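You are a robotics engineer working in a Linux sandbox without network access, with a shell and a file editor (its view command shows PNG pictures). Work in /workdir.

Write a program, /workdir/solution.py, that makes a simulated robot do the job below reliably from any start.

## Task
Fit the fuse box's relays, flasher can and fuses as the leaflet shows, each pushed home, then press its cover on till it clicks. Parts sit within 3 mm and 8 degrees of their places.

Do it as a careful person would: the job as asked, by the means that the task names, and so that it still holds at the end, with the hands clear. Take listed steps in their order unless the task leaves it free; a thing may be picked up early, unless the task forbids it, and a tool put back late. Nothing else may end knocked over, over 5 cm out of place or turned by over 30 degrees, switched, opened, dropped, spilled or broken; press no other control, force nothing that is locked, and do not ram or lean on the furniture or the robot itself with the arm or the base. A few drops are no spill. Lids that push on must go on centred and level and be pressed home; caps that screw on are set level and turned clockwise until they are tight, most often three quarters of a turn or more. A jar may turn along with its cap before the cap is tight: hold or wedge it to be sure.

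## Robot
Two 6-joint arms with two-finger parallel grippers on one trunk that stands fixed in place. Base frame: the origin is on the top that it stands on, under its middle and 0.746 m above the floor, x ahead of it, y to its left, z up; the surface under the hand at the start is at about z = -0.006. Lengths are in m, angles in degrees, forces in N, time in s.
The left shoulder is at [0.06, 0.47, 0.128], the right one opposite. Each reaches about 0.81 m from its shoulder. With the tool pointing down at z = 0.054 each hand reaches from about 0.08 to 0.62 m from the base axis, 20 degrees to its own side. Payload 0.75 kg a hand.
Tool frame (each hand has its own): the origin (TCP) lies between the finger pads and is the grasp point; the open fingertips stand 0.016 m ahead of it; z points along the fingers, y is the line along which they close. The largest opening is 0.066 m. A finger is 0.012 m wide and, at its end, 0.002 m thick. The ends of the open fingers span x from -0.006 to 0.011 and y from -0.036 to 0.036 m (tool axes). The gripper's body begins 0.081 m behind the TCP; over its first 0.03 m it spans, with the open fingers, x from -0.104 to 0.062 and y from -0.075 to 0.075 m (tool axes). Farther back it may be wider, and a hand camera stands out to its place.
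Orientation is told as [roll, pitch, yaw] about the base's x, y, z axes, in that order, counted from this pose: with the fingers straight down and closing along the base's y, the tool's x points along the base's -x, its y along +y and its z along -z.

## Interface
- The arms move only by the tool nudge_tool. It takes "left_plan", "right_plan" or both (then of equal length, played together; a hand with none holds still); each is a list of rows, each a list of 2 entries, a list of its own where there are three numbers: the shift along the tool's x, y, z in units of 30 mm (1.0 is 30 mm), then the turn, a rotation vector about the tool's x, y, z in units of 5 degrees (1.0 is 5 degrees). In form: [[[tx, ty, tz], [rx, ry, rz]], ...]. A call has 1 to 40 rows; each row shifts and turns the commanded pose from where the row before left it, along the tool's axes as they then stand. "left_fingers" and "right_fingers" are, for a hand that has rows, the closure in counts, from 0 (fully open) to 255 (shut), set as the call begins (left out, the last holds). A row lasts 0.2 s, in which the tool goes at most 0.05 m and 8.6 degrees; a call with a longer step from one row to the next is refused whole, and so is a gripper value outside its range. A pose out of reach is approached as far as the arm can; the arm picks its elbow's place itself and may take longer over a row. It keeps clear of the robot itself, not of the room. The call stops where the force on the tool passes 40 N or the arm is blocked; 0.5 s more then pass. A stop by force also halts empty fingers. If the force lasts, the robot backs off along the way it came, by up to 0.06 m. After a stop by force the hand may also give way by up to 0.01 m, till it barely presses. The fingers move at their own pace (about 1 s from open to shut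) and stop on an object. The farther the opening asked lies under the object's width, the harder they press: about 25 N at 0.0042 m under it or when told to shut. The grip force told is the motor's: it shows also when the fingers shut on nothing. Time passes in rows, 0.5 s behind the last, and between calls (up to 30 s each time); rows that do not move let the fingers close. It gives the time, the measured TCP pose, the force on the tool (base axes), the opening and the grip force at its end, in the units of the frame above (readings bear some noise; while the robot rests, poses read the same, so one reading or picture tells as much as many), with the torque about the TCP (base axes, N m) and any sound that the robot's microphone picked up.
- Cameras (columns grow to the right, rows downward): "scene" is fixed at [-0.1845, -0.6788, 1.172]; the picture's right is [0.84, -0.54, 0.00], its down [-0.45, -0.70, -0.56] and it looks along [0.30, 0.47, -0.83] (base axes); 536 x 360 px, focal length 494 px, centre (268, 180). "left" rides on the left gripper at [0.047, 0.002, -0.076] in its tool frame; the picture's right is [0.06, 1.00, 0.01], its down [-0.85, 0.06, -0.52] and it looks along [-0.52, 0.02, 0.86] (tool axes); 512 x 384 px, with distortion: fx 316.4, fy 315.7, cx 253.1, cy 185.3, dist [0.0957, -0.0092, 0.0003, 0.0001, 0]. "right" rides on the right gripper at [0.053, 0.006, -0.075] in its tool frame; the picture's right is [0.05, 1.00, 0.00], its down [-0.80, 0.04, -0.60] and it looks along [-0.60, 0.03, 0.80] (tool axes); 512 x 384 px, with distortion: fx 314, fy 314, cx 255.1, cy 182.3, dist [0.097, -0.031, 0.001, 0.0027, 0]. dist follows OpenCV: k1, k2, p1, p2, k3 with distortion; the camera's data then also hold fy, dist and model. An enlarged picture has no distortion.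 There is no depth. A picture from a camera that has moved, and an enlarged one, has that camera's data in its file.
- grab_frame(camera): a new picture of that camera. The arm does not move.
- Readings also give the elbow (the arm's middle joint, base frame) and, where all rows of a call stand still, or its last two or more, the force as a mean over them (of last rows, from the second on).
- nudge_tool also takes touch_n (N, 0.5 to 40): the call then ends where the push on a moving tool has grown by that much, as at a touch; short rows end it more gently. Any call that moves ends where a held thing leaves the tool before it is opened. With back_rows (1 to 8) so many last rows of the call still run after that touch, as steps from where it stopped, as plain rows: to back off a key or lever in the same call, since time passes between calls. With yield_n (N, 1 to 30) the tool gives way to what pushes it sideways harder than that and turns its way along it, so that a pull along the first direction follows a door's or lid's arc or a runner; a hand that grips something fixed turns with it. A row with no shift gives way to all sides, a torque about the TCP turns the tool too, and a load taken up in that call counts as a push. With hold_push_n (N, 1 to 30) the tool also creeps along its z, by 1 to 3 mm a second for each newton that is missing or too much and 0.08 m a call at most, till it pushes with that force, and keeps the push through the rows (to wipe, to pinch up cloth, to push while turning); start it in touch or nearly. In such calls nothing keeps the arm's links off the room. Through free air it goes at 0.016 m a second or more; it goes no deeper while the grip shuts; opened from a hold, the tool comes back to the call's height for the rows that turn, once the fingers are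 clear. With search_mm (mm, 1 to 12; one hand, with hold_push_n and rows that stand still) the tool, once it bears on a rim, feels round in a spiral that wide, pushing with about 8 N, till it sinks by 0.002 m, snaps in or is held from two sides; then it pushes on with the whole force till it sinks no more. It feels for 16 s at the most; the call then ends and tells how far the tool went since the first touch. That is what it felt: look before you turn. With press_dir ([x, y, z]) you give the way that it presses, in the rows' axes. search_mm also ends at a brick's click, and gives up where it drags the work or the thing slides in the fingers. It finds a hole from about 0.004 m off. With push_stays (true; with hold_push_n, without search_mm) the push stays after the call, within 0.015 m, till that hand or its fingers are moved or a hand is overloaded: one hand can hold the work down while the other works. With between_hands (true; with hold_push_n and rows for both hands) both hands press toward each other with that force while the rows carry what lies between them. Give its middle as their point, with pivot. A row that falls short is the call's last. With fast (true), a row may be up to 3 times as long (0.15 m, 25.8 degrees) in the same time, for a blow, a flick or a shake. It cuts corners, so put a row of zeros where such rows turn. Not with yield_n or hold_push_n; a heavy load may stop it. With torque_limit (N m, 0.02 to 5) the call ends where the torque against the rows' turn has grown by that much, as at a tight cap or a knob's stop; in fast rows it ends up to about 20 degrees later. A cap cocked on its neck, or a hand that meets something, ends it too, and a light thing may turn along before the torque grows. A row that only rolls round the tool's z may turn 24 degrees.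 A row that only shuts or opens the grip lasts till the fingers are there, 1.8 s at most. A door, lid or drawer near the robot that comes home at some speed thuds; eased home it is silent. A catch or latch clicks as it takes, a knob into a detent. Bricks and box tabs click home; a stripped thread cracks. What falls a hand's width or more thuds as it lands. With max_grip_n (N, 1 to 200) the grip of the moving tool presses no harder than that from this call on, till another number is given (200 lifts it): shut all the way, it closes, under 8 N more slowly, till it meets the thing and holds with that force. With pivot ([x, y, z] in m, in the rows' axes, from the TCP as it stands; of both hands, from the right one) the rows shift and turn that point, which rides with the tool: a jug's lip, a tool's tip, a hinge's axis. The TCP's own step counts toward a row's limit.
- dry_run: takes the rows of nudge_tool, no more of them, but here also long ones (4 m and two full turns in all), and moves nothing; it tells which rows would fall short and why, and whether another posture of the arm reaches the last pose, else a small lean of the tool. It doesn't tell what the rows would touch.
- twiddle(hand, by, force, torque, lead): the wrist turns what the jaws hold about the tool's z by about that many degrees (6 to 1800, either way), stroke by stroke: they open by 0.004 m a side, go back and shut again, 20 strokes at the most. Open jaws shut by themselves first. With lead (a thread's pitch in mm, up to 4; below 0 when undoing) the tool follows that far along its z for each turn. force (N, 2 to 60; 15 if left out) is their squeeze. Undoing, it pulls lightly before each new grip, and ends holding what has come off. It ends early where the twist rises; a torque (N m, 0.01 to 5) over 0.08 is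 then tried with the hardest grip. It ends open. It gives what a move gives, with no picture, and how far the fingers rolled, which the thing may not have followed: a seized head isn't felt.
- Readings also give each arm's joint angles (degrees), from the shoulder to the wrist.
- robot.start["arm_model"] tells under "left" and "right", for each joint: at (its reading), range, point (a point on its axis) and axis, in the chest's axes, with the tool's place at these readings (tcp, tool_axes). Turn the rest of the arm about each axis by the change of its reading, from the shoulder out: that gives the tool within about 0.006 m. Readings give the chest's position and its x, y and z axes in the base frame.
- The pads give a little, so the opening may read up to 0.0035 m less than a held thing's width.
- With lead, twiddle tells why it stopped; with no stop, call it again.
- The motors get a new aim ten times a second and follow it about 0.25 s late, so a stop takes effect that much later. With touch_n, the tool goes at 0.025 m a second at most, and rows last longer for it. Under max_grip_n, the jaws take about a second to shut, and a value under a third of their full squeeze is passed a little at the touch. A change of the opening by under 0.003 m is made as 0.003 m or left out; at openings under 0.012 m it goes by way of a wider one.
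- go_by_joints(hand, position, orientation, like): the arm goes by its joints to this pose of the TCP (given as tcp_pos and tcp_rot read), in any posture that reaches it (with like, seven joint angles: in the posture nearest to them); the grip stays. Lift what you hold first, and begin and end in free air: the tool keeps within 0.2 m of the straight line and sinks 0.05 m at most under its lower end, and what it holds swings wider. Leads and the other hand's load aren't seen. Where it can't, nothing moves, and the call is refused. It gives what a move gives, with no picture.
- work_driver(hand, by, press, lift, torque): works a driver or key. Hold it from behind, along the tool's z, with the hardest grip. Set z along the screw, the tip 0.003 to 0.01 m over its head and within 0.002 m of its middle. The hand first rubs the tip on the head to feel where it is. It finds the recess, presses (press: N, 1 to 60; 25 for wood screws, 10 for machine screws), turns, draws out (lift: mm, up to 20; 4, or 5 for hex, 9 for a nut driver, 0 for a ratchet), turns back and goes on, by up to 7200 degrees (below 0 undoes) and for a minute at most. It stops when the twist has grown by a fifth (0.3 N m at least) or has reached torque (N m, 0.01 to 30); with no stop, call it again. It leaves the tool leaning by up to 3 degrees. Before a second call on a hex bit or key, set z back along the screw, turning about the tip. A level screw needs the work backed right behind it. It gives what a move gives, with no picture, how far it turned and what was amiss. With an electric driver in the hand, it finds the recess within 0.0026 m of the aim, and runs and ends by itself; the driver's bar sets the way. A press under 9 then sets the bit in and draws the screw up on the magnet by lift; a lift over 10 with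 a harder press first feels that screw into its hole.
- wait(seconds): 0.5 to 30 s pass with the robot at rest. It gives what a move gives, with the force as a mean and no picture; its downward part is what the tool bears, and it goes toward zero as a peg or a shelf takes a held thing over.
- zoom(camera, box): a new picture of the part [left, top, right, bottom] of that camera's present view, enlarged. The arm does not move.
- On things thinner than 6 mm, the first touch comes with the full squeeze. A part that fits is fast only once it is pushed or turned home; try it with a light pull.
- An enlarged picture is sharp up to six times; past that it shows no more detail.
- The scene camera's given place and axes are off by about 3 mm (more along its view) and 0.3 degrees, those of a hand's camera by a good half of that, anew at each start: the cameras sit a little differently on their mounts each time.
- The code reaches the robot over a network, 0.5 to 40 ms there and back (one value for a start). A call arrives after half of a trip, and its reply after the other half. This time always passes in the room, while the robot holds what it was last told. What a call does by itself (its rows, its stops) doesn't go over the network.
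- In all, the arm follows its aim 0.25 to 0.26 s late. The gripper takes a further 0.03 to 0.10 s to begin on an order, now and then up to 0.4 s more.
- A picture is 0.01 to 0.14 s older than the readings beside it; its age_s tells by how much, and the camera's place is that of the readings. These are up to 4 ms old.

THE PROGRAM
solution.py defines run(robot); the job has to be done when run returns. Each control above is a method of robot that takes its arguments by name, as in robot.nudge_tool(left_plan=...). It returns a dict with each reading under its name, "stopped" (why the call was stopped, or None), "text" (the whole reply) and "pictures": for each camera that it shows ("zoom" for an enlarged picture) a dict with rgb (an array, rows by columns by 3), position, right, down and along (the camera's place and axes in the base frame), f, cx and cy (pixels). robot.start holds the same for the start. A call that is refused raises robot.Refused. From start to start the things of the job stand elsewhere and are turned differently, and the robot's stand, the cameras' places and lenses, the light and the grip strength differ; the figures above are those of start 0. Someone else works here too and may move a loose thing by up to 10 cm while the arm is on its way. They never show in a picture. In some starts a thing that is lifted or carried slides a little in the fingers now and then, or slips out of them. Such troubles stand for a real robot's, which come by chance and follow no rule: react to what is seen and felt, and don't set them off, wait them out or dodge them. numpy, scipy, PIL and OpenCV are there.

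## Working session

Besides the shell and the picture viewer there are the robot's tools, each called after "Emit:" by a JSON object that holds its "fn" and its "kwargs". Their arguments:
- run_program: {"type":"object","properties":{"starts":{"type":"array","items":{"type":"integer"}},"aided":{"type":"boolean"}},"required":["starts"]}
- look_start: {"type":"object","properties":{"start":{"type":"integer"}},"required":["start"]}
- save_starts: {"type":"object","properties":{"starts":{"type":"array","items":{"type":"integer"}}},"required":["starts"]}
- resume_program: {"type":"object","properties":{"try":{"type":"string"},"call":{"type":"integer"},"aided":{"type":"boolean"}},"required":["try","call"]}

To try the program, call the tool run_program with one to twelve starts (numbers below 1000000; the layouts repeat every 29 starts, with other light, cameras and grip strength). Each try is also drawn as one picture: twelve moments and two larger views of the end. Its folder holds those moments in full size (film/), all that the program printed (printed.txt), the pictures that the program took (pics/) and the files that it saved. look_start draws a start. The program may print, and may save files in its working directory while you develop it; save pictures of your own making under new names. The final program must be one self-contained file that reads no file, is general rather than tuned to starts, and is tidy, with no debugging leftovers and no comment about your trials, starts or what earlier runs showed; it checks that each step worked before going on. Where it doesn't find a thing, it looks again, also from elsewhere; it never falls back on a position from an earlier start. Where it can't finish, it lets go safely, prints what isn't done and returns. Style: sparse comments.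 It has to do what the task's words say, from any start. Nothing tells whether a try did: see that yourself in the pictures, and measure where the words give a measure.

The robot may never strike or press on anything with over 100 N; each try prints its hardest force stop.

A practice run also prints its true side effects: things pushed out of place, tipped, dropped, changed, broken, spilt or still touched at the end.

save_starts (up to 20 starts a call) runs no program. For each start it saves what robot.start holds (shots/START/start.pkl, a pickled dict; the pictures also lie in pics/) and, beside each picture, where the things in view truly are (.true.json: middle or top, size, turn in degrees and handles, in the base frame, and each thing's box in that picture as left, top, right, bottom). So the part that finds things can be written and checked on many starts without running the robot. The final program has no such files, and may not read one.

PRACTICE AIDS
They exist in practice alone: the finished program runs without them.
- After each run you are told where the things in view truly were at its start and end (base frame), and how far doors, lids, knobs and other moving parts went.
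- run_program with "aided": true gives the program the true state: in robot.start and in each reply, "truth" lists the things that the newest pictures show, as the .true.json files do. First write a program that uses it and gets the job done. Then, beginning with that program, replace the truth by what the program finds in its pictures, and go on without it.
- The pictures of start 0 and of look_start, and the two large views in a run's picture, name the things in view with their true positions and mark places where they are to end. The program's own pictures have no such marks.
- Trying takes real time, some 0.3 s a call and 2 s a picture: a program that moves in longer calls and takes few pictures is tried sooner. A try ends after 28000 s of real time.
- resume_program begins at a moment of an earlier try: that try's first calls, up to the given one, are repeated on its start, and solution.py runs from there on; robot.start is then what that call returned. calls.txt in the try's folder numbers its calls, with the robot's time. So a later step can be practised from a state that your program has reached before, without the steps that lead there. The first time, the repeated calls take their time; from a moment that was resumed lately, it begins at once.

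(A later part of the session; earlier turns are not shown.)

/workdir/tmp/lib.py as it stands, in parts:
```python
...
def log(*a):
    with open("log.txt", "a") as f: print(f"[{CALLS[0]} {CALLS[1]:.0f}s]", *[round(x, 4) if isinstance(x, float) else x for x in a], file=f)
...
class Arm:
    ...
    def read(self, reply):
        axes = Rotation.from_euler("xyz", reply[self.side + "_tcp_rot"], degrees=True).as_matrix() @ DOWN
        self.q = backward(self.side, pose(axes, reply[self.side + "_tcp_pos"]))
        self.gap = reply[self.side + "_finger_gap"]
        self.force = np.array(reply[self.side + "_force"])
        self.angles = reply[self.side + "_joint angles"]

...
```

Emit:
{"fn": "run_program", "kwargs": {"starts": [11,12,13,15,16,18,20,21,23,24,25,27], "aided": true}}

```text
start 11: the program ran to its end; ended at 954 s after 727 calls; force stops 0; side effects: none; picture: runs/022_start11/film.png
truly, at the start (base frame, m): fuse box middle [0.231, -0.014, 0.012], turned -100.0 degrees; red fuse middle [0.11, 0.158, 0.001], turned 80.0 degrees; yellow fuse middle [0.389, 0.022, 0.001], turned -101.0 degrees; yellow fuse middle [0.272, 0.301, 0.001], turned -70.0 degrees; green fuse middle [0.153, 0.227, 0.001], turned 25.0 degrees; blue fuse middle [0.322, -0.051, 0.001], turned 14.0 degrees; orange fuse middle [0.112, -0.045, 0.001], turned 70.0 degrees; green fuse middle [0.335, 0.019, 0.001], turned 2.0 degrees; yellow fuse middle [0.466, 0.06, 0.001], turned 92.0 degrees; orange fuse middle [0.442, 0.227, 0.001], turned -170.0 degrees; black relay middle [0.053, -0.168, 0.011], turned -125.0 degrees; white relay middle [0.365, -0.303, 0.011], turned 49.0 degrees; black relay middle [0.202, -0.37, 0.011], turned -114.0 degrees; flasher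 can middle [0.147, -0.34, 0.011], turned -87.0 degrees; black relay middle [0.153, 0.08, 0.011], turned 118.0 degrees; fuse box cover middle [0.398, -0.134, 0.027], turned -107.0 degrees
truly, at the end (base frame, m): fuse box middle [0.229, -0.017, 0.012], turned -99.0 degrees; red fuse middle [0.22, 0.068, 0.031], turned -99.0 degrees; yellow fuse middle [0.216, 0.048, 0.031], turned 81.0 degrees; yellow fuse middle [0.197, -0.074, 0.031], turned 81.0 degrees; green fuse middle [0.21, 0.007, 0.031], turned 81.0 degrees; blue fuse middle [0.206, -0.013, 0.031], turned 81.0 degrees; orange fuse middle [0.194, -0.095, 0.031], turned 81.0 degrees; green fuse middle [0.2, -0.054, 0.031], turned 81.0 degrees; yellow fuse middle [0.214, 0.027, 0.031], turned 81.0 degrees; orange fuse middle [0.203, -0.034, 0.031], turned -99.0 degrees; black relay middle [0.241, -0.098, 0.033], turned -99.0 degrees; white relay middle [0.259, 0.018, 0.034], turned -99.0 degrees; black relay middle [0.253, -0.021, 0.033], turned -99.0 degrees; flasher can middle [0.247, -0.06, 0.036], turned -99.0 degrees; black relay middle [0.265, 0.056, 0.033], turned -99.0 degrees; fuse box cover middle [0.229, -0.017, 0.047], turned -99.0 degrees
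Setback: the fuse isn't where it lay.
Done: all parts are pushed home and the cover has clicked on.

start 12: the program ran to its end; ended at 960 s after 702 calls; force stops 0; side effects: none; picture: runs/022_start12/film.png
truly, at the start (base frame, m): fuse box middle [0.272, -0.035, 0.012], turned 85.0 degrees; red fuse middle [0.175, -0.069, 0.002], turned 34.0 degrees; yellow fuse middle [0.425, 0.309, 0.002], turned 83.0 degrees; yellow fuse middle [0.119, 0.049, 0.002], turned 134.0 degrees; green fuse middle [0.359, 0.271, 0.002], turned 168.0 degrees; blue fuse middle [0.288, 0.098, 0.002], turned -9.0 degrees; orange fuse middle [0.49, 0.09, 0.002], turned -106.0 degrees; green fuse middle [0.188, 0.094, 0.002], turned -12.0 degrees; yellow fuse middle [0.415, 0.101, 0.002], turned 133.0 degrees; orange fuse middle [0.13, 0.279, 0.002], turned 158.0 degrees; black relay middle [0.418, -0.181, 0.011], turned 180.0 degrees; white relay middle [0.476, -0.159, 0.011], turned 127.0 degrees; black relay middle [0.122, -0.129, 0.011], turned -88.0 degrees; flasher can middle [0.48, -0.046, 0.012], turned -88.0 degrees; fuse box cover middle [0.388, -0.044, 0.027], turned -97.0 degrees; fuse block middle [0.305, 0.185, 0.007], turned -95.0 degrees
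truly, at the end (base frame, m): fuse box middle [0.271, -0.038, 0.012], turned 86.0 degrees; red fuse middle [0.286, -0.118, 0.031], turned 86.0 degrees; yellow fuse middle [0.288, -0.098, 0.031], turned 86.0 degrees; green fuse middle [0.29, -0.059, 0.031], turned 86.0 degrees; blue fuse middle [0.292, -0.039, 0.031], turned 86.0 degrees; orange fuse middle [0.299, 0.039, 0.031], turned -94.0 degrees; yellow fuse middle [0.289, -0.079, 0.031], turned 86.0 degrees; orange fuse middle [0.294, -0.02, 0.031], turned 86.0 degrees; black relay middle [0.248, -0.036, 0.033], turned -94.0 degrees; white relay middle [0.245, -0.073, 0.033], turned 86.0 degrees; black relay middle [0.243, -0.11, 0.033], turned -94.0 degrees; flasher can middle [0.25, 0.001, 0.036], turned -94.0 degrees; black relay middle [0.254, 0.039, 0.033], turned -94.0 degrees; fuse box cover middle [0.271, -0.038, 0.046], turned -94.0 degrees; routing fork middle [0.341, 0.444, 0.033], turned -100.0 degrees; relay block middle [0.264, -0.263, 0.007], turned -82.0 degrees
Setback: the fuse slid in the fingers.
Setback: stopped in row 4 (right hand): the held thing left the tool.
Done: all parts are pushed home and the cover has clicked on.

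start 13: the program ran to its end; ended at 986 s after 760 calls; force stops 0; side effects: none; picture: runs/022_start13/film.png
truly, at the start (base frame, m): fuse box middle [0.201, 0.026, 0.01], turned -25.0 degrees; red fuse middle [0.052, 0.13, 0.0], turned -66.0 degrees; yellow fuse middle [0.448, 0.23, 0.0], turned -146.0 degrees; yellow fuse middle [0.126, 0.188, 0.0], turned 77.0 degrees; green fuse middle [0.193, 0.195, 0.0], turned -156.0 degrees; blue fuse middle [0.491, 0.139, 0.0], turned -121.0 degrees; orange fuse middle [0.447, 0.158, 0.0], turned 37.0 degrees; green fuse middle [0.35, 0.339, 0.0], turned 8.0 degrees; yellow fuse middle [0.112, 0.262, 0.0], turned -45.0 degrees; orange fuse middle [0.178, 0.319, 0.0], turned 22.0 degrees; black relay middle [0.185, -0.098, 0.01], turned 27.0 degrees; white relay middle [0.356, -0.243, 0.01], turned -39.0 degrees; black relay middle [0.04, -0.162, 0.01], turned 28.0 degrees; flasher can middle [0.347, -0.154, 0.01], turned -16.0 degrees; black relay middle [0.213, -0.343, 0.01], turned -61.0 degrees; fuse box cover middle [0.389, -0.01, 0.026], turned -95.0 degrees
truly, at the end (base frame, m): fuse box middle [0.201, 0.02, 0.01], turned -25.0 degrees; red fuse middle [0.116, 0.034, 0.03], turned -25.0 degrees; yellow fuse middle [0.247, -0.027, 0.03], turned 155.0 degrees; yellow fuse middle [0.154, 0.017, 0.03], turned 155.0 degrees; green fuse middle [0.172, 0.008, 0.03], turned 155.0 degrees; blue fuse middle [0.191, -0.001, 0.03], turned 155.0 degrees; orange fuse middle [0.266, -0.036, 0.03], turned 155.0 degrees; green fuse middle [0.229, -0.018, 0.03], turned 155.0 degrees; yellow fuse middle [0.135, 0.025, 0.03], turned -25.0 degrees; orange fuse middle [0.21, -0.01, 0.03],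 turned 155.0 degrees; black relay middle [0.14, 0.075, 0.032], turned -25.0 degrees; white relay middle [0.175, 0.059, 0.033], turned -25.0 degrees; black relay middle [0.283, 0.009, 0.032], turned -25.0 degrees; flasher can middle [0.247, 0.026, 0.035], turned -25.0 degrees; black relay middle [0.211, 0.043, 0.033], turned -25.0 degrees; fuse box cover middle [0.201, 0.02, 0.046], turned 155.0 degrees
Setback: the relay isn't where it lay.
Done: all parts are pushed home and the cover has clicked on.

start 15: the program ran to its end; ended at 1046 s after 763 calls; force stops 1, the hardest at 51 N; side effects: none; picture: runs/022_start15/film.png
truly, at the start (base frame, m): fuse box middle [0.245, -0.028, 0.012], turned -87.0 degrees; red fuse middle [0.376, 0.079, 0.002], turned -152.0 degrees; yellow fuse middle [0.244, 0.264, 0.002], turned 134.0 degrees; yellow fuse middle [0.485, 0.188, 0.002], turned 51.0 degrees; green fuse middle [0.412, 0.146, 0.002], turned -52.0 degrees; blue fuse middle [0.076, 0.0, 0.002], turned 105.0 degrees; orange fuse middle [0.404, 0.228, 0.002], turned -62.0 degrees; green fuse middle [0.108, 0.144, 0.002], turned -157.0 degrees; yellow fuse middle [0.216, 0.319, 0.002], turned 45.0 degrees; orange fuse middle [0.449, 0.072, 0.002], turned -67.0 degrees; black relay middle [0.419, -0.273, 0.011], turned -73.0 degrees; white relay middle [0.114, -0.277, 0.011], turned -23.0 degrees; black relay middle [0.063, -0.096, 0.011], turned -92.0 degrees; flasher can middle [0.133, -0.066, 0.012], turned -98.0 degrees; black relay middle [0.272, -0.388, 0.011], turned -160.0 degrees; fuse box cover middle [0.373, -0.076, 0.028], turned -91.0 degrees
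truly, at the end (base frame, m): fuse box middle [0.244, -0.028, 0.012], turned -86.0 degrees; red fuse middle [0.217, 0.051, 0.032], turned -86.0 degrees; yellow fuse middle [0.219, 0.01, 0.032], turned -86.0 degrees; yellow fuse middle [0.217, 0.031, 0.032], turned 94.0 degrees; green fuse middle [0.225, -0.07, 0.032], turned 94.0 degrees; blue fuse middle [0.221, -0.03, 0.032], turned -86.0 degrees; orange fuse middle [0.227, -0.11, 0.031], turned -86.0 degrees; green fuse middle [0.22, -0.01, 0.032], turned -86.0 degrees; yellow fuse middle [0.225, -0.09, 0.032], turned 94.0 degrees; orange fuse middle [0.223, -0.05, 0.032], turned 94.0 degrees; black relay middle [0.263, 0.05, 0.034], turned -86.0 degrees; white relay middle [0.265, 0.011, 0.034], turned -86.0 degrees; black relay middle [0.267, -0.027, 0.034], turned -86.0 degrees; flasher can middle [0.27, -0.065, 0.037], turned 94.0 degrees; black relay middle [0.272, -0.103, 0.034], turned 94.0 degrees; fuse box cover middle [0.244, -0.028, 0.048], turned 93.0 degrees
Setback: stopped in row 1 (left hand): the force on the tool passed its limit at 51 N (the readings are from after the stop).
Setback: the fuse slid in the fingers.
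Setback: the fuse slid in the fingers.
Setback: the fuse slid in the fingers.
Setback: the fuse isn't where it lay.
Done: all parts are pushed home and the cover has clicked on.

start 16: the program ran to its end; ended at 1038 s after 724 calls; force stops 0; side effects: none; picture: runs/022_start16/film.png
truly, at the start (base frame, m): fuse box middle [0.263, 0.07, 0.011], turned -83.0 degrees; red fuse middle [0.008, 0.181, 0.0], turned 125.0 degrees; yellow fuse middle [0.457, 0.202, 0.0], turned 82.0 degrees; yellow fuse middle [0.266, 0.389, 0.0], turned -129.0 degrees; green fuse middle [0.1, 0.085, 0.0], turned -143.0 degrees; blue fuse middle [0.454, 0.258, 0.0], turned -53.0 degrees; orange fuse middle [0.179, 0.375, 0.0], turned -34.0 degrees; green fuse middle [0.402, 0.41, 0.0], turned -71.0 degrees; yellow fuse middle [0.475, 0.137, 0.0], turned 24.0 degrees; orange fuse middle [0.146, 0.165, 0.0], turned -68.0 degrees; black relay middle [0.042, -0.157, 0.01], turned 61.0 degrees; white relay middle [0.18, -0.092, 0.01], turned -57.0 degrees; black relay middle [0.163, -0.248, 0.01], turned 106.0 degrees; flasher can middle [0.174, -0.169, 0.01], turned 32.0 degrees; black relay middle [0.169, 0.08, 0.01], turned -129.0 degrees; fuse box cover middle [0.384, 0.065, 0.026], turned -83.0 degrees
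truly, at the end (base frame, m): fuse box middle [0.261, 0.073, 0.011], turned -83.0 degrees; red fuse middle [0.229, 0.15, 0.03], turned 97.0 degrees; yellow fuse middle [0.246, 0.01, 0.03], turned 97.0 degrees; yellow fuse middle [0.234, 0.11, 0.03], turned 97.0 degrees; green fuse middle [0.243, 0.03, 0.03], turned -83.0 degrees; blue fuse middle [0.239, 0.07, 0.03], turned -83.0 degrees; orange fuse middle [0.241, 0.05, 0.03], turned -83.0 degrees; green fuse middle [0.236, 0.09, 0.03], turned 97.0 degrees; yellow fuse middle [0.231, 0.13, 0.03], turned 97.0 degrees; orange fuse middle [0.248, -0.01, 0.03], turned 97.0 degrees; black relay middle [0.293, -0.001, 0.032], turned -83.0 degrees; white relay middle [0.28, 0.114, 0.032], turned -83.0 degrees; black relay middle [0.285, 0.075, 0.032], turned -83.0 degrees; flasher can middle [0.289, 0.037, 0.034], turned -83.0 degrees; black relay middle [0.275, 0.152, 0.033], turned 97.0 degrees; fuse box cover middle [0.261, 0.073, 0.046], turned 97.0 degrees
Setback: the relay isn't where it lay.
Setback: the fuse slid in the fingers.
Done: all parts are pushed home and the cover has clicked on.

start 18: the program ran to its end; ended at 967 s after 688 calls; force stops 0; side effects: none; picture: runs/022_start18/film.png
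truly, at the start (base frame, m): fuse box middle [0.125, 0.029, 0.008], turned -84.0 degrees; red fuse middle [0.365, 0.208, -0.003], turned -112.0 degrees; yellow fuse middle [0.06, 0.349, -0.003], turned 94.0 degrees; yellow fuse middle [0.22, 0.066, -0.003], turned -177.0 degrees; green fuse middle [0.377, 0.057, -0.003], turned -171.0 degrees; blue fuse middle [0.347, 0.12, -0.003], turned -92.0 degrees; orange fuse middle [0.268, 0.121, -0.003], turned -58.0 degrees; green fuse middle [0.084, 0.222, -0.003], turned -10.0 degrees; yellow fuse middle [0.308, 0.221, -0.003], turned -3.0 degrees; orange fuse middle [0.17, 0.324, -0.003], turned 79.0 degrees; black relay middle [0.041, -0.259, 0.007], turned -178.0 degrees; white relay middle [0.02, -0.106, 0.007], turned -110.0 degrees; black relay middle [0.305, -0.31, 0.007], turned -39.0 degrees; flasher can middle [0.261, -0.009, 0.007], turned -76.0 degrees; black relay middle [0.324, 0.046, 0.007], turned -149.0 degrees; fuse box cover middle [0.367, -0.124, 0.023], turned 85.0 degrees
truly, at the end (base frame, m): fuse box middle [0.124, 0.029, 0.008], turned -83.0 degrees; red fuse middle [0.093, 0.104, 0.026], turned 97.0 degrees; yellow fuse middle [0.098, 0.065, 0.027], turned 97.0 degrees; yellow fuse middle [0.11, -0.032, 0.026], turned 97.0 degrees; green fuse middle [0.107, -0.012, 0.026], turned 97.0 degrees; blue fuse middle [0.102, 0.027, 0.026], turned 97.0 degrees; orange fuse middle [0.113, -0.051, 0.026], turned -83.0 degrees; green fuse middle [0.1, 0.046, 0.026], turned 97.0 degrees; yellow fuse middle [0.096, 0.085, 0.026], turned -83.0 degrees; orange fuse middle [0.105, 0.007, 0.026], turned 97.0 degrees; black relay middle [0.147, 0.032, 0.029], turned -83.0 degrees; white relay middle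 [0.143, 0.069, 0.028], turned -83.0 degrees; black relay middle [0.138, 0.106, 0.029], turned 97.0 degrees; flasher can middle [0.152, -0.005, 0.031], turned -83.0 degrees; black relay middle [0.156, -0.042, 0.029], turned 97.0 degrees; fuse box cover middle [0.124, 0.029, 0.042], turned 97.0 degrees
Done: all parts are pushed home and the cover has clicked on.

start 20: the program ran to its end; ended at 981 s after 748 calls; force stops 0; side effects: none; picture: runs/022_start20/film.png
truly, at the start (base frame, m): fuse box middle [0.196, -0.102, 0.01], turned 150.0 degrees; red fuse middle [0.197, 0.051, 0.0], turned -104.0 degrees; yellow fuse middle [0.086, 0.041, 0.0], turned -49.0 degrees; yellow fuse middle [0.353, 0.034, 0.0], turned 87.0 degrees; green fuse middle [0.239, 0.215, 0.0], turned -34.0 degrees; blue fuse middle [0.348, 0.229, 0.0], turned -87.0 degrees; orange fuse middle [0.472, -0.2, 0.0], turned 66.0 degrees; green fuse middle [0.434, 0.143, 0.0], turned -126.0 degrees; yellow fuse middle [0.476, -0.086, 0.0], turned 179.0 degrees; orange fuse middle [0.071, 0.144, 0.0], turned -108.0 degrees; black relay middle [0.398, -0.356, 0.009], turned -84.0 degrees; white relay middle [0.103, -0.327, 0.009], turned -177.0 degrees; black relay middle [0.4, -0.291, 0.009], turned 58.0 degrees; flasher can middle [0.286, -0.412, 0.01], turned -112.0 degrees; black relay middle [0.133, -0.219, 0.009], turned -62.0 degrees; fuse box cover middle [0.372, -0.116, 0.025], turned -81.0 degrees
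truly, at the end (base frame, m): fuse box middle [0.206, -0.099, 0.01], turned 154.0 degrees; red fuse middle [0.286, -0.115, 0.029], turned -26.0 degrees; yellow fuse middle [0.163, -0.053, 0.029], turned -26.0 degrees; yellow fuse middle [0.251, -0.097, 0.029], turned 154.0 degrees; green fuse middle [0.18, -0.063, 0.029], turned 154.0 degrees; blue fuse middle [0.215, -0.08, 0.029], turned 154.0 degrees; orange fuse middle [0.198, -0.071, 0.029], turned -26.0 degrees; green fuse middle [0.233, -0.089, 0.029], turned 154.0 degrees; yellow fuse middle [0.268, -0.106, 0.029], turned 154.0 degrees; orange fuse middle [0.145, -0.045, 0.029], turned -26.0 degrees; black relay middle [0.196, -0.12, 0.032], turned 154.0 degrees; white relay middle [0.229, -0.137, 0.031], turned 154.0 degrees; black relay middle [0.262, -0.154, 0.031], turned 154.0 degrees; flasher can middle [0.162, -0.103, 0.034], turned -26.0 degrees; black relay middle [0.129, -0.086, 0.031], turned 154.0 degrees; fuse box cover middle [0.206, -0.099, 0.045], turned -26.0 degrees
Setback: the fuse isn't where it lay.
Done: all parts are pushed home and the cover has clicked on.

start 21: the program ran to its end; ended at 931 s after 685 calls; force stops 0; side effects: none; picture: runs/022_start21/film.png
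truly, at the start (base frame, m): fuse box middle [0.232, 0.008, 0.005], turned -98.0 degrees; red fuse middle [0.428, 0.281, -0.005], turned -137.0 degrees; yellow fuse middle [0.154, 0.18, -0.005], turned -71.0 degrees; yellow fuse middle [0.111, 0.045, -0.005], turned 58.0 degrees; green fuse middle [0.359, 0.354, -0.005], turned 28.0 degrees; blue fuse middle [0.124, 0.094, -0.005], turned -50.0 degrees; orange fuse middle [0.442, 0.12, -0.005], turned -79.0 degrees; green fuse middle [0.277, 0.34, -0.005], turned 14.0 degrees; yellow fuse middle [0.077, 0.237, -0.005], turned -160.0 degrees; orange fuse middle [0.389, 0.157, -0.005], turned 107.0 degrees; black relay middle [0.081, -0.102, 0.004], turned 52.0 degrees; white relay middle [0.312, -0.268, 0.004], turned -85.0 degrees; black relay middle [0.372, -0.181, 0.004], turned -9.0 degrees; flasher can middle [0.096, -0.249, 0.005], turned 178.0 degrees; black relay middle [0.174, -0.302, 0.004], turned -23.0 degrees; fuse box cover middle [0.352, -0.005, 0.021], turned -100.0 degrees
truly, at the end (base frame, m): fuse box middle [0.23, 0.004, 0.005], turned -98.0 degrees; red fuse middle [0.218, 0.088, 0.025], turned 82.0 degrees; yellow fuse middle [0.216, 0.068, 0.025], turned -98.0 degrees; yellow fuse middle [0.2, -0.054, 0.025], turned 82.0 degrees; green fuse middle [0.203, -0.033, 0.025], turned 82.0 degrees; blue fuse middle [0.208, 0.007, 0.025], turned 82.0 degrees; orange fuse middle [0.205, -0.013, 0.025], turned 82.0 degrees; green fuse middle [0.21, 0.027, 0.025], turned 82.0 degrees; yellow fuse middle [0.214, 0.047, 0.025], turned 82.0 degrees; orange fuse middle [0.197, -0.074, 0.025], turned 82.0 degrees; black relay middle [0.254, 0.001, 0.027], turned -98.0 degrees; white relay middle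 [0.259, 0.04, 0.027], turned -98.0 degrees; black relay middle [0.264, 0.078, 0.027], turned 82.0 degrees; flasher can middle [0.249, -0.038, 0.029], turned 82.0 degrees; black relay middle [0.244, -0.076, 0.027], turned 82.0 degrees; fuse box cover middle [0.23, 0.004, 0.041], turned 83.0 degrees
Done: all parts are pushed home and the cover has clicked on.

start 23: the program ran to its end; ended at 1290 s after 984 calls; force stops 1, the hardest at 54 N; side effects: none; picture: runs/022_start23/film.png
truly, at the start (base frame, m): fuse box middle [0.169, 0.035, 0.008], turned -90.0 degrees; red fuse middle [0.273, 0.12, -0.002], turned 157.0 degrees; yellow fuse middle [0.147, 0.221, -0.002], turned 72.0 degrees; yellow fuse middle [0.355, 0.156, -0.002], turned -2.0 degrees; green fuse middle [0.294, 0.04, -0.002], turned -62.0 degrees; blue fuse middle [0.332, 0.332, -0.002], turned -51.0 degrees; orange fuse middle [0.464, 0.23, -0.002], turned 2.0 degrees; green fuse middle [0.159, 0.369, -0.002], turned 13.0 degrees; yellow fuse middle [0.418, 0.295, -0.002], turned 36.0 degrees; orange fuse middle [0.426, 0.154, -0.002], turned -17.0 degrees; black relay middle [0.118, -0.184, 0.007], turned -123.0 degrees; white relay middle [0.258, -0.049, 0.007], turned -71.0 degrees; black relay middle [0.402, -0.17, 0.007], turned 110.0 degrees; flasher can middle [0.254, -0.268, 0.008], turned -170.0 degrees; fuse box cover middle [0.413, 0.002, 0.023], turned -83.0 degrees; relay block middle [0.26, -0.177, 0.004], turned 86.0 degrees
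truly, at the end (base frame, m): fuse box middle [0.167, 0.043, 0.008], turned -88.0 degrees; red fuse middle [0.142, 0.121, 0.027], turned 92.0 degrees; yellow fuse middle [0.144, 0.082, 0.028], turned -88.0 degrees; yellow fuse middle [0.148, -0.016, 0.027], turned 92.0 degrees; green fuse middle [0.145, 0.062, 0.027], turned 92.0 degrees; blue fuse middle [0.145, 0.042, 0.027], turned 92.0 degrees; orange fuse middle [0.146, 0.023, 0.027], turned 92.0 degrees; green fuse middle [0.147, 0.003, 0.027], turned -88.0 degrees; yellow fuse middle [0.143, 0.101, 0.027], turned 92.0 degrees; orange fuse middle [0.149, -0.036, 0.027], turned 92.0 degrees; black relay middle [0.193, -0.03, 0.029], turned -88.0 degrees; white relay middle [0.188, 0.081, 0.029], turned -88.0 degrees; black relay middle [0.186, 0.119, 0.03], turned 92.0 degrees; flasher can middle [0.192, 0.007, 0.032], turned -88.0 degrees; black relay middle [0.189, 0.044, 0.029], turned -88.0 degrees; fuse box cover middle [0.167, 0.043, 0.043], turned 92.0 degrees
Setback: the fingers don't get round the fuse.
Setback: the left arm fell short.
Setback: the left arm fell short.
Setback: stopped in row 1 (left hand): the force on the tool passed its limit at 54 N (the readings are from after the stop).
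Setback: the left arm fell short.
Setback: the left arm fell short.
Setback: the left arm fell short.
Setback: the left arm fell short.
Setback: the left arm fell short.
Done: all parts are pushed home and the cover has clicked on.

start 24: the program ran to its end; ended at 1083 s after 811 calls; force stops 0; side effects: none; picture: runs/022_start24/film.png
truly, at the start (base frame, m): fuse box middle [0.28, 0.025, 0.012], turned -80.0 degrees; red fuse middle [0.408, 0.299, 0.001], turned -56.0 degrees; yellow fuse middle [0.076, 0.061, 0.001], turned -9.0 degrees; yellow fuse middle [0.225, 0.282, 0.001], turned -26.0 degrees; green fuse middle [0.082, 0.282, 0.001], turned -171.0 degrees; blue fuse middle [0.499, 0.22, 0.001], turned 5.0 degrees; orange fuse middle [0.073, 0.156, 0.001], turned -8.0 degrees; green fuse middle [0.19, -0.086, 0.001], turned 131.0 degrees; yellow fuse middle [0.387, 0.183, 0.001], turned -134.0 degrees; orange fuse middle [0.299, 0.297, 0.001], turned -63.0 degrees; black relay middle [0.159, 0.063, 0.011], turned 134.0 degrees; white relay middle [0.12, -0.115, 0.011], turned 47.0 degrees; black relay middle [0.157, -0.273, 0.011], turned 6.0 degrees; flasher can middle [0.423, -0.178, 0.011], turned -117.0 degrees; black relay middle [0.396, -0.243, 0.011], turned -99.0 degrees; fuse box cover middle [0.406, -0.006, 0.027], turned -90.0 degrees
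truly, at the end (base frame, m): fuse box middle [0.28, 0.022, 0.012], turned -80.0 degrees; red fuse middle [0.246, 0.096, 0.03], turned 100.0 degrees; yellow fuse middle [0.268, -0.039, 0.03], turned -80.0 degrees; yellow fuse middle [0.252, 0.057, 0.03], turned -80.0 degrees; green fuse middle [0.265, -0.02, 0.03], turned 100.0 degrees; blue fuse middle [0.258, 0.019, 0.031], turned -80.0 degrees; orange fuse middle [0.262, -0.001, 0.03], turned 100.0 degrees; green fuse middle [0.256, 0.038, 0.031], turned 100.0 degrees; yellow fuse middle [0.249, 0.077, 0.03], turned 100.0 degrees; orange fuse middle [0.272, -0.059, 0.031], turned 100.0 degrees; black relay middle [0.29, 0.1, 0.033], turned 100.0 degrees; white relay middle [0.296, 0.063, 0.033], turned -80.0 degrees; black relay middle [0.303, 0.026, 0.032], turned -80.0 degrees; flasher can middle [0.309, -0.011, 0.035], turned -80.0 degrees; black relay middle [0.315, -0.047, 0.032], turned 100.0 degrees; fuse box cover middle [0.28, 0.022, 0.046], turned -81.0 degrees
Setback: the fingers don't get round the relay.
Setback: the fuse isn't where it lay.
Done: all parts are pushed home and the cover has clicked on.

start 25: the program ran to its end; ended at 970 s after 716 calls; force stops 0; side effects: none; picture: runs/022_start25/film.png
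truly, at the start (base frame, m): fuse box middle [0.242, -0.061, 0.009], turned -98.0 degrees; red fuse middle [0.096, 0.104, -0.001], turned 128.0 degrees; yellow fuse middle [0.27, 0.261, -0.001], turned -42.0 degrees; yellow fuse middle [0.467, 0.045, -0.001], turned -110.0 degrees; green fuse middle [0.08, 0.032, -0.001], turned 147.0 degrees; blue fuse middle [0.395, 0.097, -0.001], turned 41.0 degrees; orange fuse middle [0.47, -0.072, -0.001], turned -58.0 degrees; green fuse middle [0.079, 0.159, -0.001], turned -153.0 degrees; yellow fuse middle [0.154, 0.156, -0.001], turned 82.0 degrees; orange fuse middle [0.449, 0.135, -0.001], turned 109.0 degrees; black relay middle [0.384, -0.287, 0.008], turned 1.0 degrees; white relay middle [0.054, -0.227, 0.008], turned -27.0 degrees; black relay middle [0.424, -0.21, 0.008], turned -1.0 degrees; flasher can middle [0.116, -0.171, 0.009], turned 20.0 degrees; black relay middle [0.355, -0.385, 0.008], turned 132.0 degrees; fuse box cover middle [0.362, -0.079, 0.025], turned -99.0 degrees
truly, at the end (base frame, m): fuse box middle [0.24, -0.063, 0.009], turned -97.0 degrees; red fuse middle [0.227, 0.018, 0.028], turned -97.0 degrees; yellow fuse middle [0.211, -0.12, 0.028], turned 83.0 degrees; yellow fuse middle [0.223, -0.021, 0.028], turned 83.0 degrees; green fuse middle [0.22, -0.041, 0.028], turned 83.0 degrees; blue fuse middle [0.218, -0.061, 0.028], turned 83.0 degrees; orange fuse middle [0.208, -0.14, 0.028], turned -97.0 degrees; green fuse middle [0.213, -0.1, 0.028], turned 83.0 degrees; yellow fuse middle [0.225, -0.002, 0.028], turned 83.0 degrees; orange fuse middle [0.215, -0.08, 0.028], turned 83.0 degrees; black relay middle [0.253, -0.141, 0.031], turned 83.0 degrees; white relay middle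 [0.267, -0.029, 0.031], turned -97.0 degrees; black relay middle [0.272, 0.009, 0.031], turned -97.0 degrees; flasher can middle [0.258, -0.104, 0.033], turned -97.0 degrees; black relay middle [0.264, -0.066, 0.031], turned 83.0 degrees; fuse box cover middle [0.24, -0.063, 0.044], turned -97.0 degrees
Setback: the fuse slid in the fingers.
Done: all parts are pushed home and the cover has clicked on.

start 27: the program ran to its end; ended at 945 s after 684 calls; force stops 0; side effects: none; picture: runs/022_start27/film.png
truly, at the start (base frame, m): fuse box middle [0.264, -0.002, 0.006], turned -86.0 degrees; red fuse middle [0.273, 0.375, -0.004], turned -170.0 degrees; yellow fuse middle [0.091, 0.02, -0.004], turned 113.0 degrees; yellow fuse middle [0.464, 0.16, -0.004], turned -67.0 degrees; green fuse middle [0.167, 0.046, -0.004], turned 12.0 degrees; blue fuse middle [0.176, -0.024, -0.004], turned -174.0 degrees; orange fuse middle [0.054, 0.097, -0.004], turned -125.0 degrees; green fuse middle [0.12, 0.122, -0.004], turned -154.0 degrees; yellow fuse middle [0.253, 0.298, -0.004], turned 128.0 degrees; orange fuse middle [0.375, 0.168, -0.004], turned 159.0 degrees; black relay middle [0.078, -0.222, 0.005], turned 11.0 degrees; white relay middle [0.291, -0.336, 0.005], turned -69.0 degrees; black relay middle [0.171, -0.098, 0.005], turned 62.0 degrees; flasher can middle [0.171, -0.229, 0.006], turned 41.0 degrees; black relay middle [0.415, -0.168, 0.005], turned 136.0 degrees; fuse box cover middle [0.397, 0.03, 0.021], turned -76.0 degrees
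truly, at the end (base frame, m): fuse box middle [0.264, -0.003, 0.006], turned -86.0 degrees; red fuse middle [0.236, 0.075, 0.025], turned -86.0 degrees; yellow fuse middle [0.239, 0.036, 0.025], turned 94.0 degrees; yellow fuse middle [0.238, 0.055, 0.025], turned 94.0 degrees; green fuse middle [0.245, -0.044, 0.025], turned 94.0 degrees; blue fuse middle [0.241, -0.004, 0.025], turned 94.0 degrees; orange fuse middle [0.244, -0.024, 0.025], turned 94.0 degrees; green fuse middle [0.241, 0.016, 0.025], turned -86.0 degrees; yellow fuse middle [0.246, -0.064, 0.025], turned 94.0 degrees; orange fuse middle [0.248, -0.084, 0.025], turned -86.0 degrees; black relay middle [0.293, -0.077, 0.027], turned 94.0 degrees; white relay middle [0.284, 0.037, 0.027], turned -86.0 degrees; black relay middle [0.282, 0.075, 0.027], turned 94.0 degrees; flasher can middle [0.289, -0.039, 0.03], turned 94.0 degrees; black relay middle [0.287, -0.001, 0.027], turned -86.0 degrees; fuse box cover middle [0.264, -0.003, 0.041], turned -86.0 degrees
Done: all parts are pushed home and the cover has clicked on.
```

```bash
cd /workdir && grep -n "SETBACK\|STOPPED\|=== SEAT\| plan \(l\|r\)" runs/022_start23/log.txt | sed 's/{.*//; s/^[0-9]*://' | tr -s ' ' | cut -c1-230 | sed -n 14,75p
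```

```text
[457 617s] plan left side 3.1429 0.0 [ 0.98 0. -0.21] [-0.21 -0. -0.98] [419.66 293.04 -2.15] 
[507 692s] === SEAT 7 fuse checkpoint 507
[507 692s] plan left side 3.261 0.1612 [ 0.98 -0.05 0.2 ] [-0.21 -0.25 0.94] [357.28 153.8 -1.6 ] 
[510 697s] plan left length 7.8154 0.7726 [ 0.98 -0.21 0. ] [-0.21 -0.98 0. ] [356.64 156.32 -1.52] 
[519 707s] SETBACK the fingers don't get round the fuse
[523 711s] === SEAT 7 fuse checkpoint 523
[523 711s] plan left side 1.7541 0.0 [1. 0. 0.] [0. 0. 1.] [148.43 222.19 -1.59] 
[559 758s] === SEAT 8 fuse checkpoint 559
[559 758s] plan left side 2.8223 0.0 [0.91 0. 0.42] [ 0.42 0. -0.91] [160.68 369.48 -1.78] 
[564 769s] STOPPED left can: row 3 (row 3: the arm would meet the robot's body; short by 0.011 m and 1.0 degrees) [ 3.4 -0.8 0. ] [-22.29 -12.84 143.51 -16.54 73.74 153.27] [-23.52 -12.44 148.43 -18.23 66.53 154.74]
[564 769s] SETBACK the left arm fell short
[568 774s] === SEAT 8 fuse checkpoint 568
[568 774s] plan left side 1.5329 0.0 [ 1. -0. 0.] [0. 0. 1.] [296.75 40.01 -2.15] 
[605 820s] === SEAT 9 fuse checkpoint 605
[605 820s] plan left side 1.2 0.0 [1. 0. 0.] [0. 0. 1.] [336.03 332.18 -2.43] 
[644 870s] === SEAT 10 fuse checkpoint 644
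[644 870s] plan left side 1.2 0.0 [1. 0. 0.] [0. 0. 1.] [466.17 228.74 -2.25] 
[682 917s] === SEAT 11 fuse checkpoint 682
[682 917s] plan left side 2.5736 0.0 [0.91 0. 0.42] [-0.42 -0. 0.91] [161.09 369.43 -1.74] 
[687 924s] STOPPED left can: row 2 (row 2: the arm would meet the robot's body; short by 0.004 m and 0.0 degrees) [0.9 0.3 2.2] [-20.54 -12.87 143.14 -16.52 74.05 -24.69] [-21.38 -9.7 147.5 -18.91 67. -23.08]
[687 924s] SETBACK the left arm fell short
[691 928s] === SEAT 11 fuse checkpoint 691
[695 931s] plan left length 1.0885 0.0 [ 0.91 -0.42 0. ] [-0.42 -0.91 0. ] [161.16 368.86 -1.08] 
[703 940s] STOPPED left stopped in row 1 (left hand): the force on the tool passed its limit at 54 N (the readings are from after the stop); the commanded pose is now the measured one [-2.5 -3.3 8.7] [-51.76 -6.42 147.61 3.46 60.0
[703 940s] SETBACK stopped in row 1 (left hand): the force on the tool passed its limit at 54 N (the readings are from after the stop)
[707 944s] === SEAT 11 fuse checkpoint 707
[707 944s] plan left side 3.8205 0.0 [ 0.98 -0. 0.21] [-0.21 0. 0.98] [161.05 369.33 -4.85] 
[712 949s] STOPPED left can: row 1 (row 1: the arm would meet the robot's body; short by 0.013 m and 1.0 degrees) [ 1.3 -0.2 1.6] [-19.52 -26.61 146.27 -16.06 72.77 -25.02] [-24.74 -19.57 152.56 -16.5 59.02 -29.09]
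[712 949s] SETBACK the left arm fell short
[716 954s] === SEAT 11 fuse checkpoint 716
[730 966s] plan left side 2.9826 0.0 [0.91 0. 0.42] [-0.42 -0. 0.91] [166.8 371.06 -1.71] 
[734 971s] STOPPED left can: row 4 (row 4: the arm would meet the robot's body; short by 0.003 m and 0.0 degrees) [0.3 0.5 2.5] [-20.14 -5.56 142.92 -17.4 72.12 -25.1 ] [-20.38 -4.62 144.02 -18.2 70.46 -24.42]
[734 971s] SETBACK the left arm fell short
[738 976s] === SEAT 12 fuse checkpoint 738
[738 976s] plan left side 1.2 0.0 [ 1. -0. 0.] [0. 0. 1.] [356.75 155. -5.83] 
[742 979s] plan left length 7.0429 0.0 [ 0.98 -0.21 0. ] [-0.21 -0.98 0. ] [358.06 156.25 -1.84] 
[758 1000s] plan left side 1.2789 0.0 [ 1. -0. 0.] [0. 0. 1.] [155. 275. -1.88] 
[796 1046s] === SEAT 13 fuse checkpoint 796
[796 1046s] plan left side 6.9262 5.7262 [1. 0. 0.] [0. 0. 1.] [426.43 151.69 -2.53] 
[800 1053s] plan left length 7.348 0.3052 [ 0.98 -0.21 0. ] [-0.21 -0.98 0. ] [426.92 154.03 -2.35] 
[816 1074s] plan left side 1.2789 0.0 [1. 0. 0.] [0. 0. 1.] [155. 275. -1.88] 
[854 1120s] === SEAT 11 fuse checkpoint 854
[854 1120s] plan left length 0.7898 0.0 [ 0.98 -0.21 0. ] [-0.21 -0.98 0. ] [166.93 370.71 -1.56] 
[861 1130s] STOPPED left can: row 2 (row 2: the arm would meet the robot's body; short by 0.005 m and 1.0 degrees) [-0.4 -0.9 2.3] [-42.59 -15.86 150. -1.77 59.22 35.5 ] [-42.26 -15.4 151.51 -1.98 55.57 35.66]
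[861 1130s] SETBACK the left arm fell short
[865 1135s] === SEAT 11 fuse checkpoint 865
[869 1138s] plan left side 4.3499 0.0 [ 0.98 -0.05 0.2 ] [-0.21 -0.25 0.94] [166.79 369.74 -1.01] 
[873 1144s] STOPPED left can: row 2 (row 2: the arm would meet the robot's body; short by 0.005 m and 0.0 degrees) [0.3 0.1 2.2] [-23.2 -22.97 147.74 -14.66 67.82 -14.93] [-27.61 -20.68 152.46 -14.34 58.6 -18.39]
[873 1144s] SETBACK the left arm fell short
[877 1149s] === SEAT 11 fuse checkpoint 877
[877 1149s] plan left side 3.3452 0.0 [ 0.91 -0. 0.42] [-0.42 0. 0.91] [167.42 370.09 -1.12] 
[882 1152s] STOPPED left can: row 3 (row 3: the arm would meet the robot's body; short by 0.006 m and 0.0 degrees) [ 0.9 -0.1 3.5] [-14.21 -11.32 144.85 -20.32 71.73 -17.18] [-15.93 -9.05 147.4 -22.07 67.28 -16.72]
[882 1152s] SETBACK the left arm fell short
[886 1156s] === SEAT 11 fuse checkpoint 886
[890 1159s] plan left length 0.9665 0.0 [ 0.91 -0.42 0. ] [-0.42 -0.91 0. ] [167.11 369.89 -1.34] 
[906 1178s] plan left length 1.0707 0.0 [ 0.98 -0.21 0. ] [0.21 0.98 0. ] [155. 275. -1.88] 
[922 1198s] plan left side 1.7815 0.0 [ 0.98 -0. 0.21] [ 0.21 -0. -0.98] [155. 275. -1.88] 
[957 1249s] === SEAT 14 cover checkpoint 957
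[957 1249s] plan left head 0.5473 0.0 [-0.21 0. -0.98] [-0.98 0. 0.21] [415.79 -1.5 44.02] 
```

```bash
cd /workdir && for r in 15 24 12; do echo == $r; grep "SETBACK\|STOPPED\|NOTE" runs/022_start$r/log.txt | tr -s ' ' | cut -c1-200; done; grep -h "  crowding" runs/022*/log.txt | awk '$5>0.3 || $4>0.3' | tr '\n' ';'
```

```text
== 15
[359 495s] STOPPED left stopped in row 1 (left hand): the force on the tool passed its limit at 51 N (the readings are from after the stop); the commanded pose is now the measured one [-0.1 -0.1 1.3] 
[359 495s] SETBACK stopped in row 1 (left hand): the force on the tool passed its limit at 51 N (the readings are from after the stop)
[388 531s] SETBACK the fuse slid in the fingers
[399 557s] SETBACK the fuse slid in the fingers
[410 572s] SETBACK the fuse slid in the fingers
[422 590s] SETBACK the fuse isn't where it lay
== 24
[179 236s] SETBACK the fingers don't get round the relay
[716 970s] SETBACK the fuse isn't where it lay
== 12
[437 601s] SETBACK the fuse slid in the fingers
[666 916s] STOPPED right stopped in row 4 (right hand): the held thing left the tool; the commanded pose is now the measured one [1.6 0.9 0.4] [ 52.29 40.42 56.2 -1.17 84.66 147.71] [ 52.15 38.44 54.6
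[666 916s] SETBACK stopped in row 4 (right hand): the held thing left the tool
[544 722s]   crowding 11.2827 0.0;[165 250s]   crowding 0.9493 0.5733;[376 521s]   crowding 0.189 0.3082;[468 638s]   crowding 1.2156 1.2041;[330 437s]   crowding 5.8701 0.0;[354 490s]   crowding 10.9721 0.0;[510 697s]   crowding 0.1612 5.6443;[513 700s]   crowding 0.7726 0.0;[742 979s]   crowding 0.0 7.8074;[800 1053s]   crowding 5.7262 6.6948;[803 1057s]   crowding 0.3052 0.0;[170 228s]   crowding 0.0 5.1895;[173 230s]   crowding 5.1895 5.4382;[304 397s]   crowding 0.0 5.0378;[307 399s]   crowding 1.2762 1.1458;[493 661s]   crowding 0.0 0.3982;[602 811s]   crowding 10.6166 10.0744;[639 862s]   crowding 6.1843 0.0;[224 319s]   crowding 7.8459 0.0;
```

```bash
cd /workdir && python - <<'E'
import glob,re,cv2,numpy as np
I=[]
for f in sorted(glob.glob('runs/022*/log.txt')):
    L=open(f).read().splitlines(); prev=[]
    for i,l in enumerate(L):
        if ' foam ' in l: prev.append(l.split()[2])
        if '  crowding' in l:
            a,b=map(float,l.split()[-2:])
            if max(a,b)>2:
                for v in ([prev[-1]] if b>2 else [prev[-3]]):
                    im=cv2.imread(f[:-7]+v+'.jpg'); cv2.putText(im,f'{f[14:16]} {a:.0f}>{b:.0f}',(500,30),0,1,(0,0,255),2); I.append(cv2.resize(im,(384,288),interpolation=cv2.INTER_AREA))
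I+=[0*I[0]]*(-len(I)%4)
cv2.imwrite('tmp/m.png',np.vstack([np.hstack(I[k:k+4]) for k in range(0,len(I),4)]))
E
```

```text
(no output)
```

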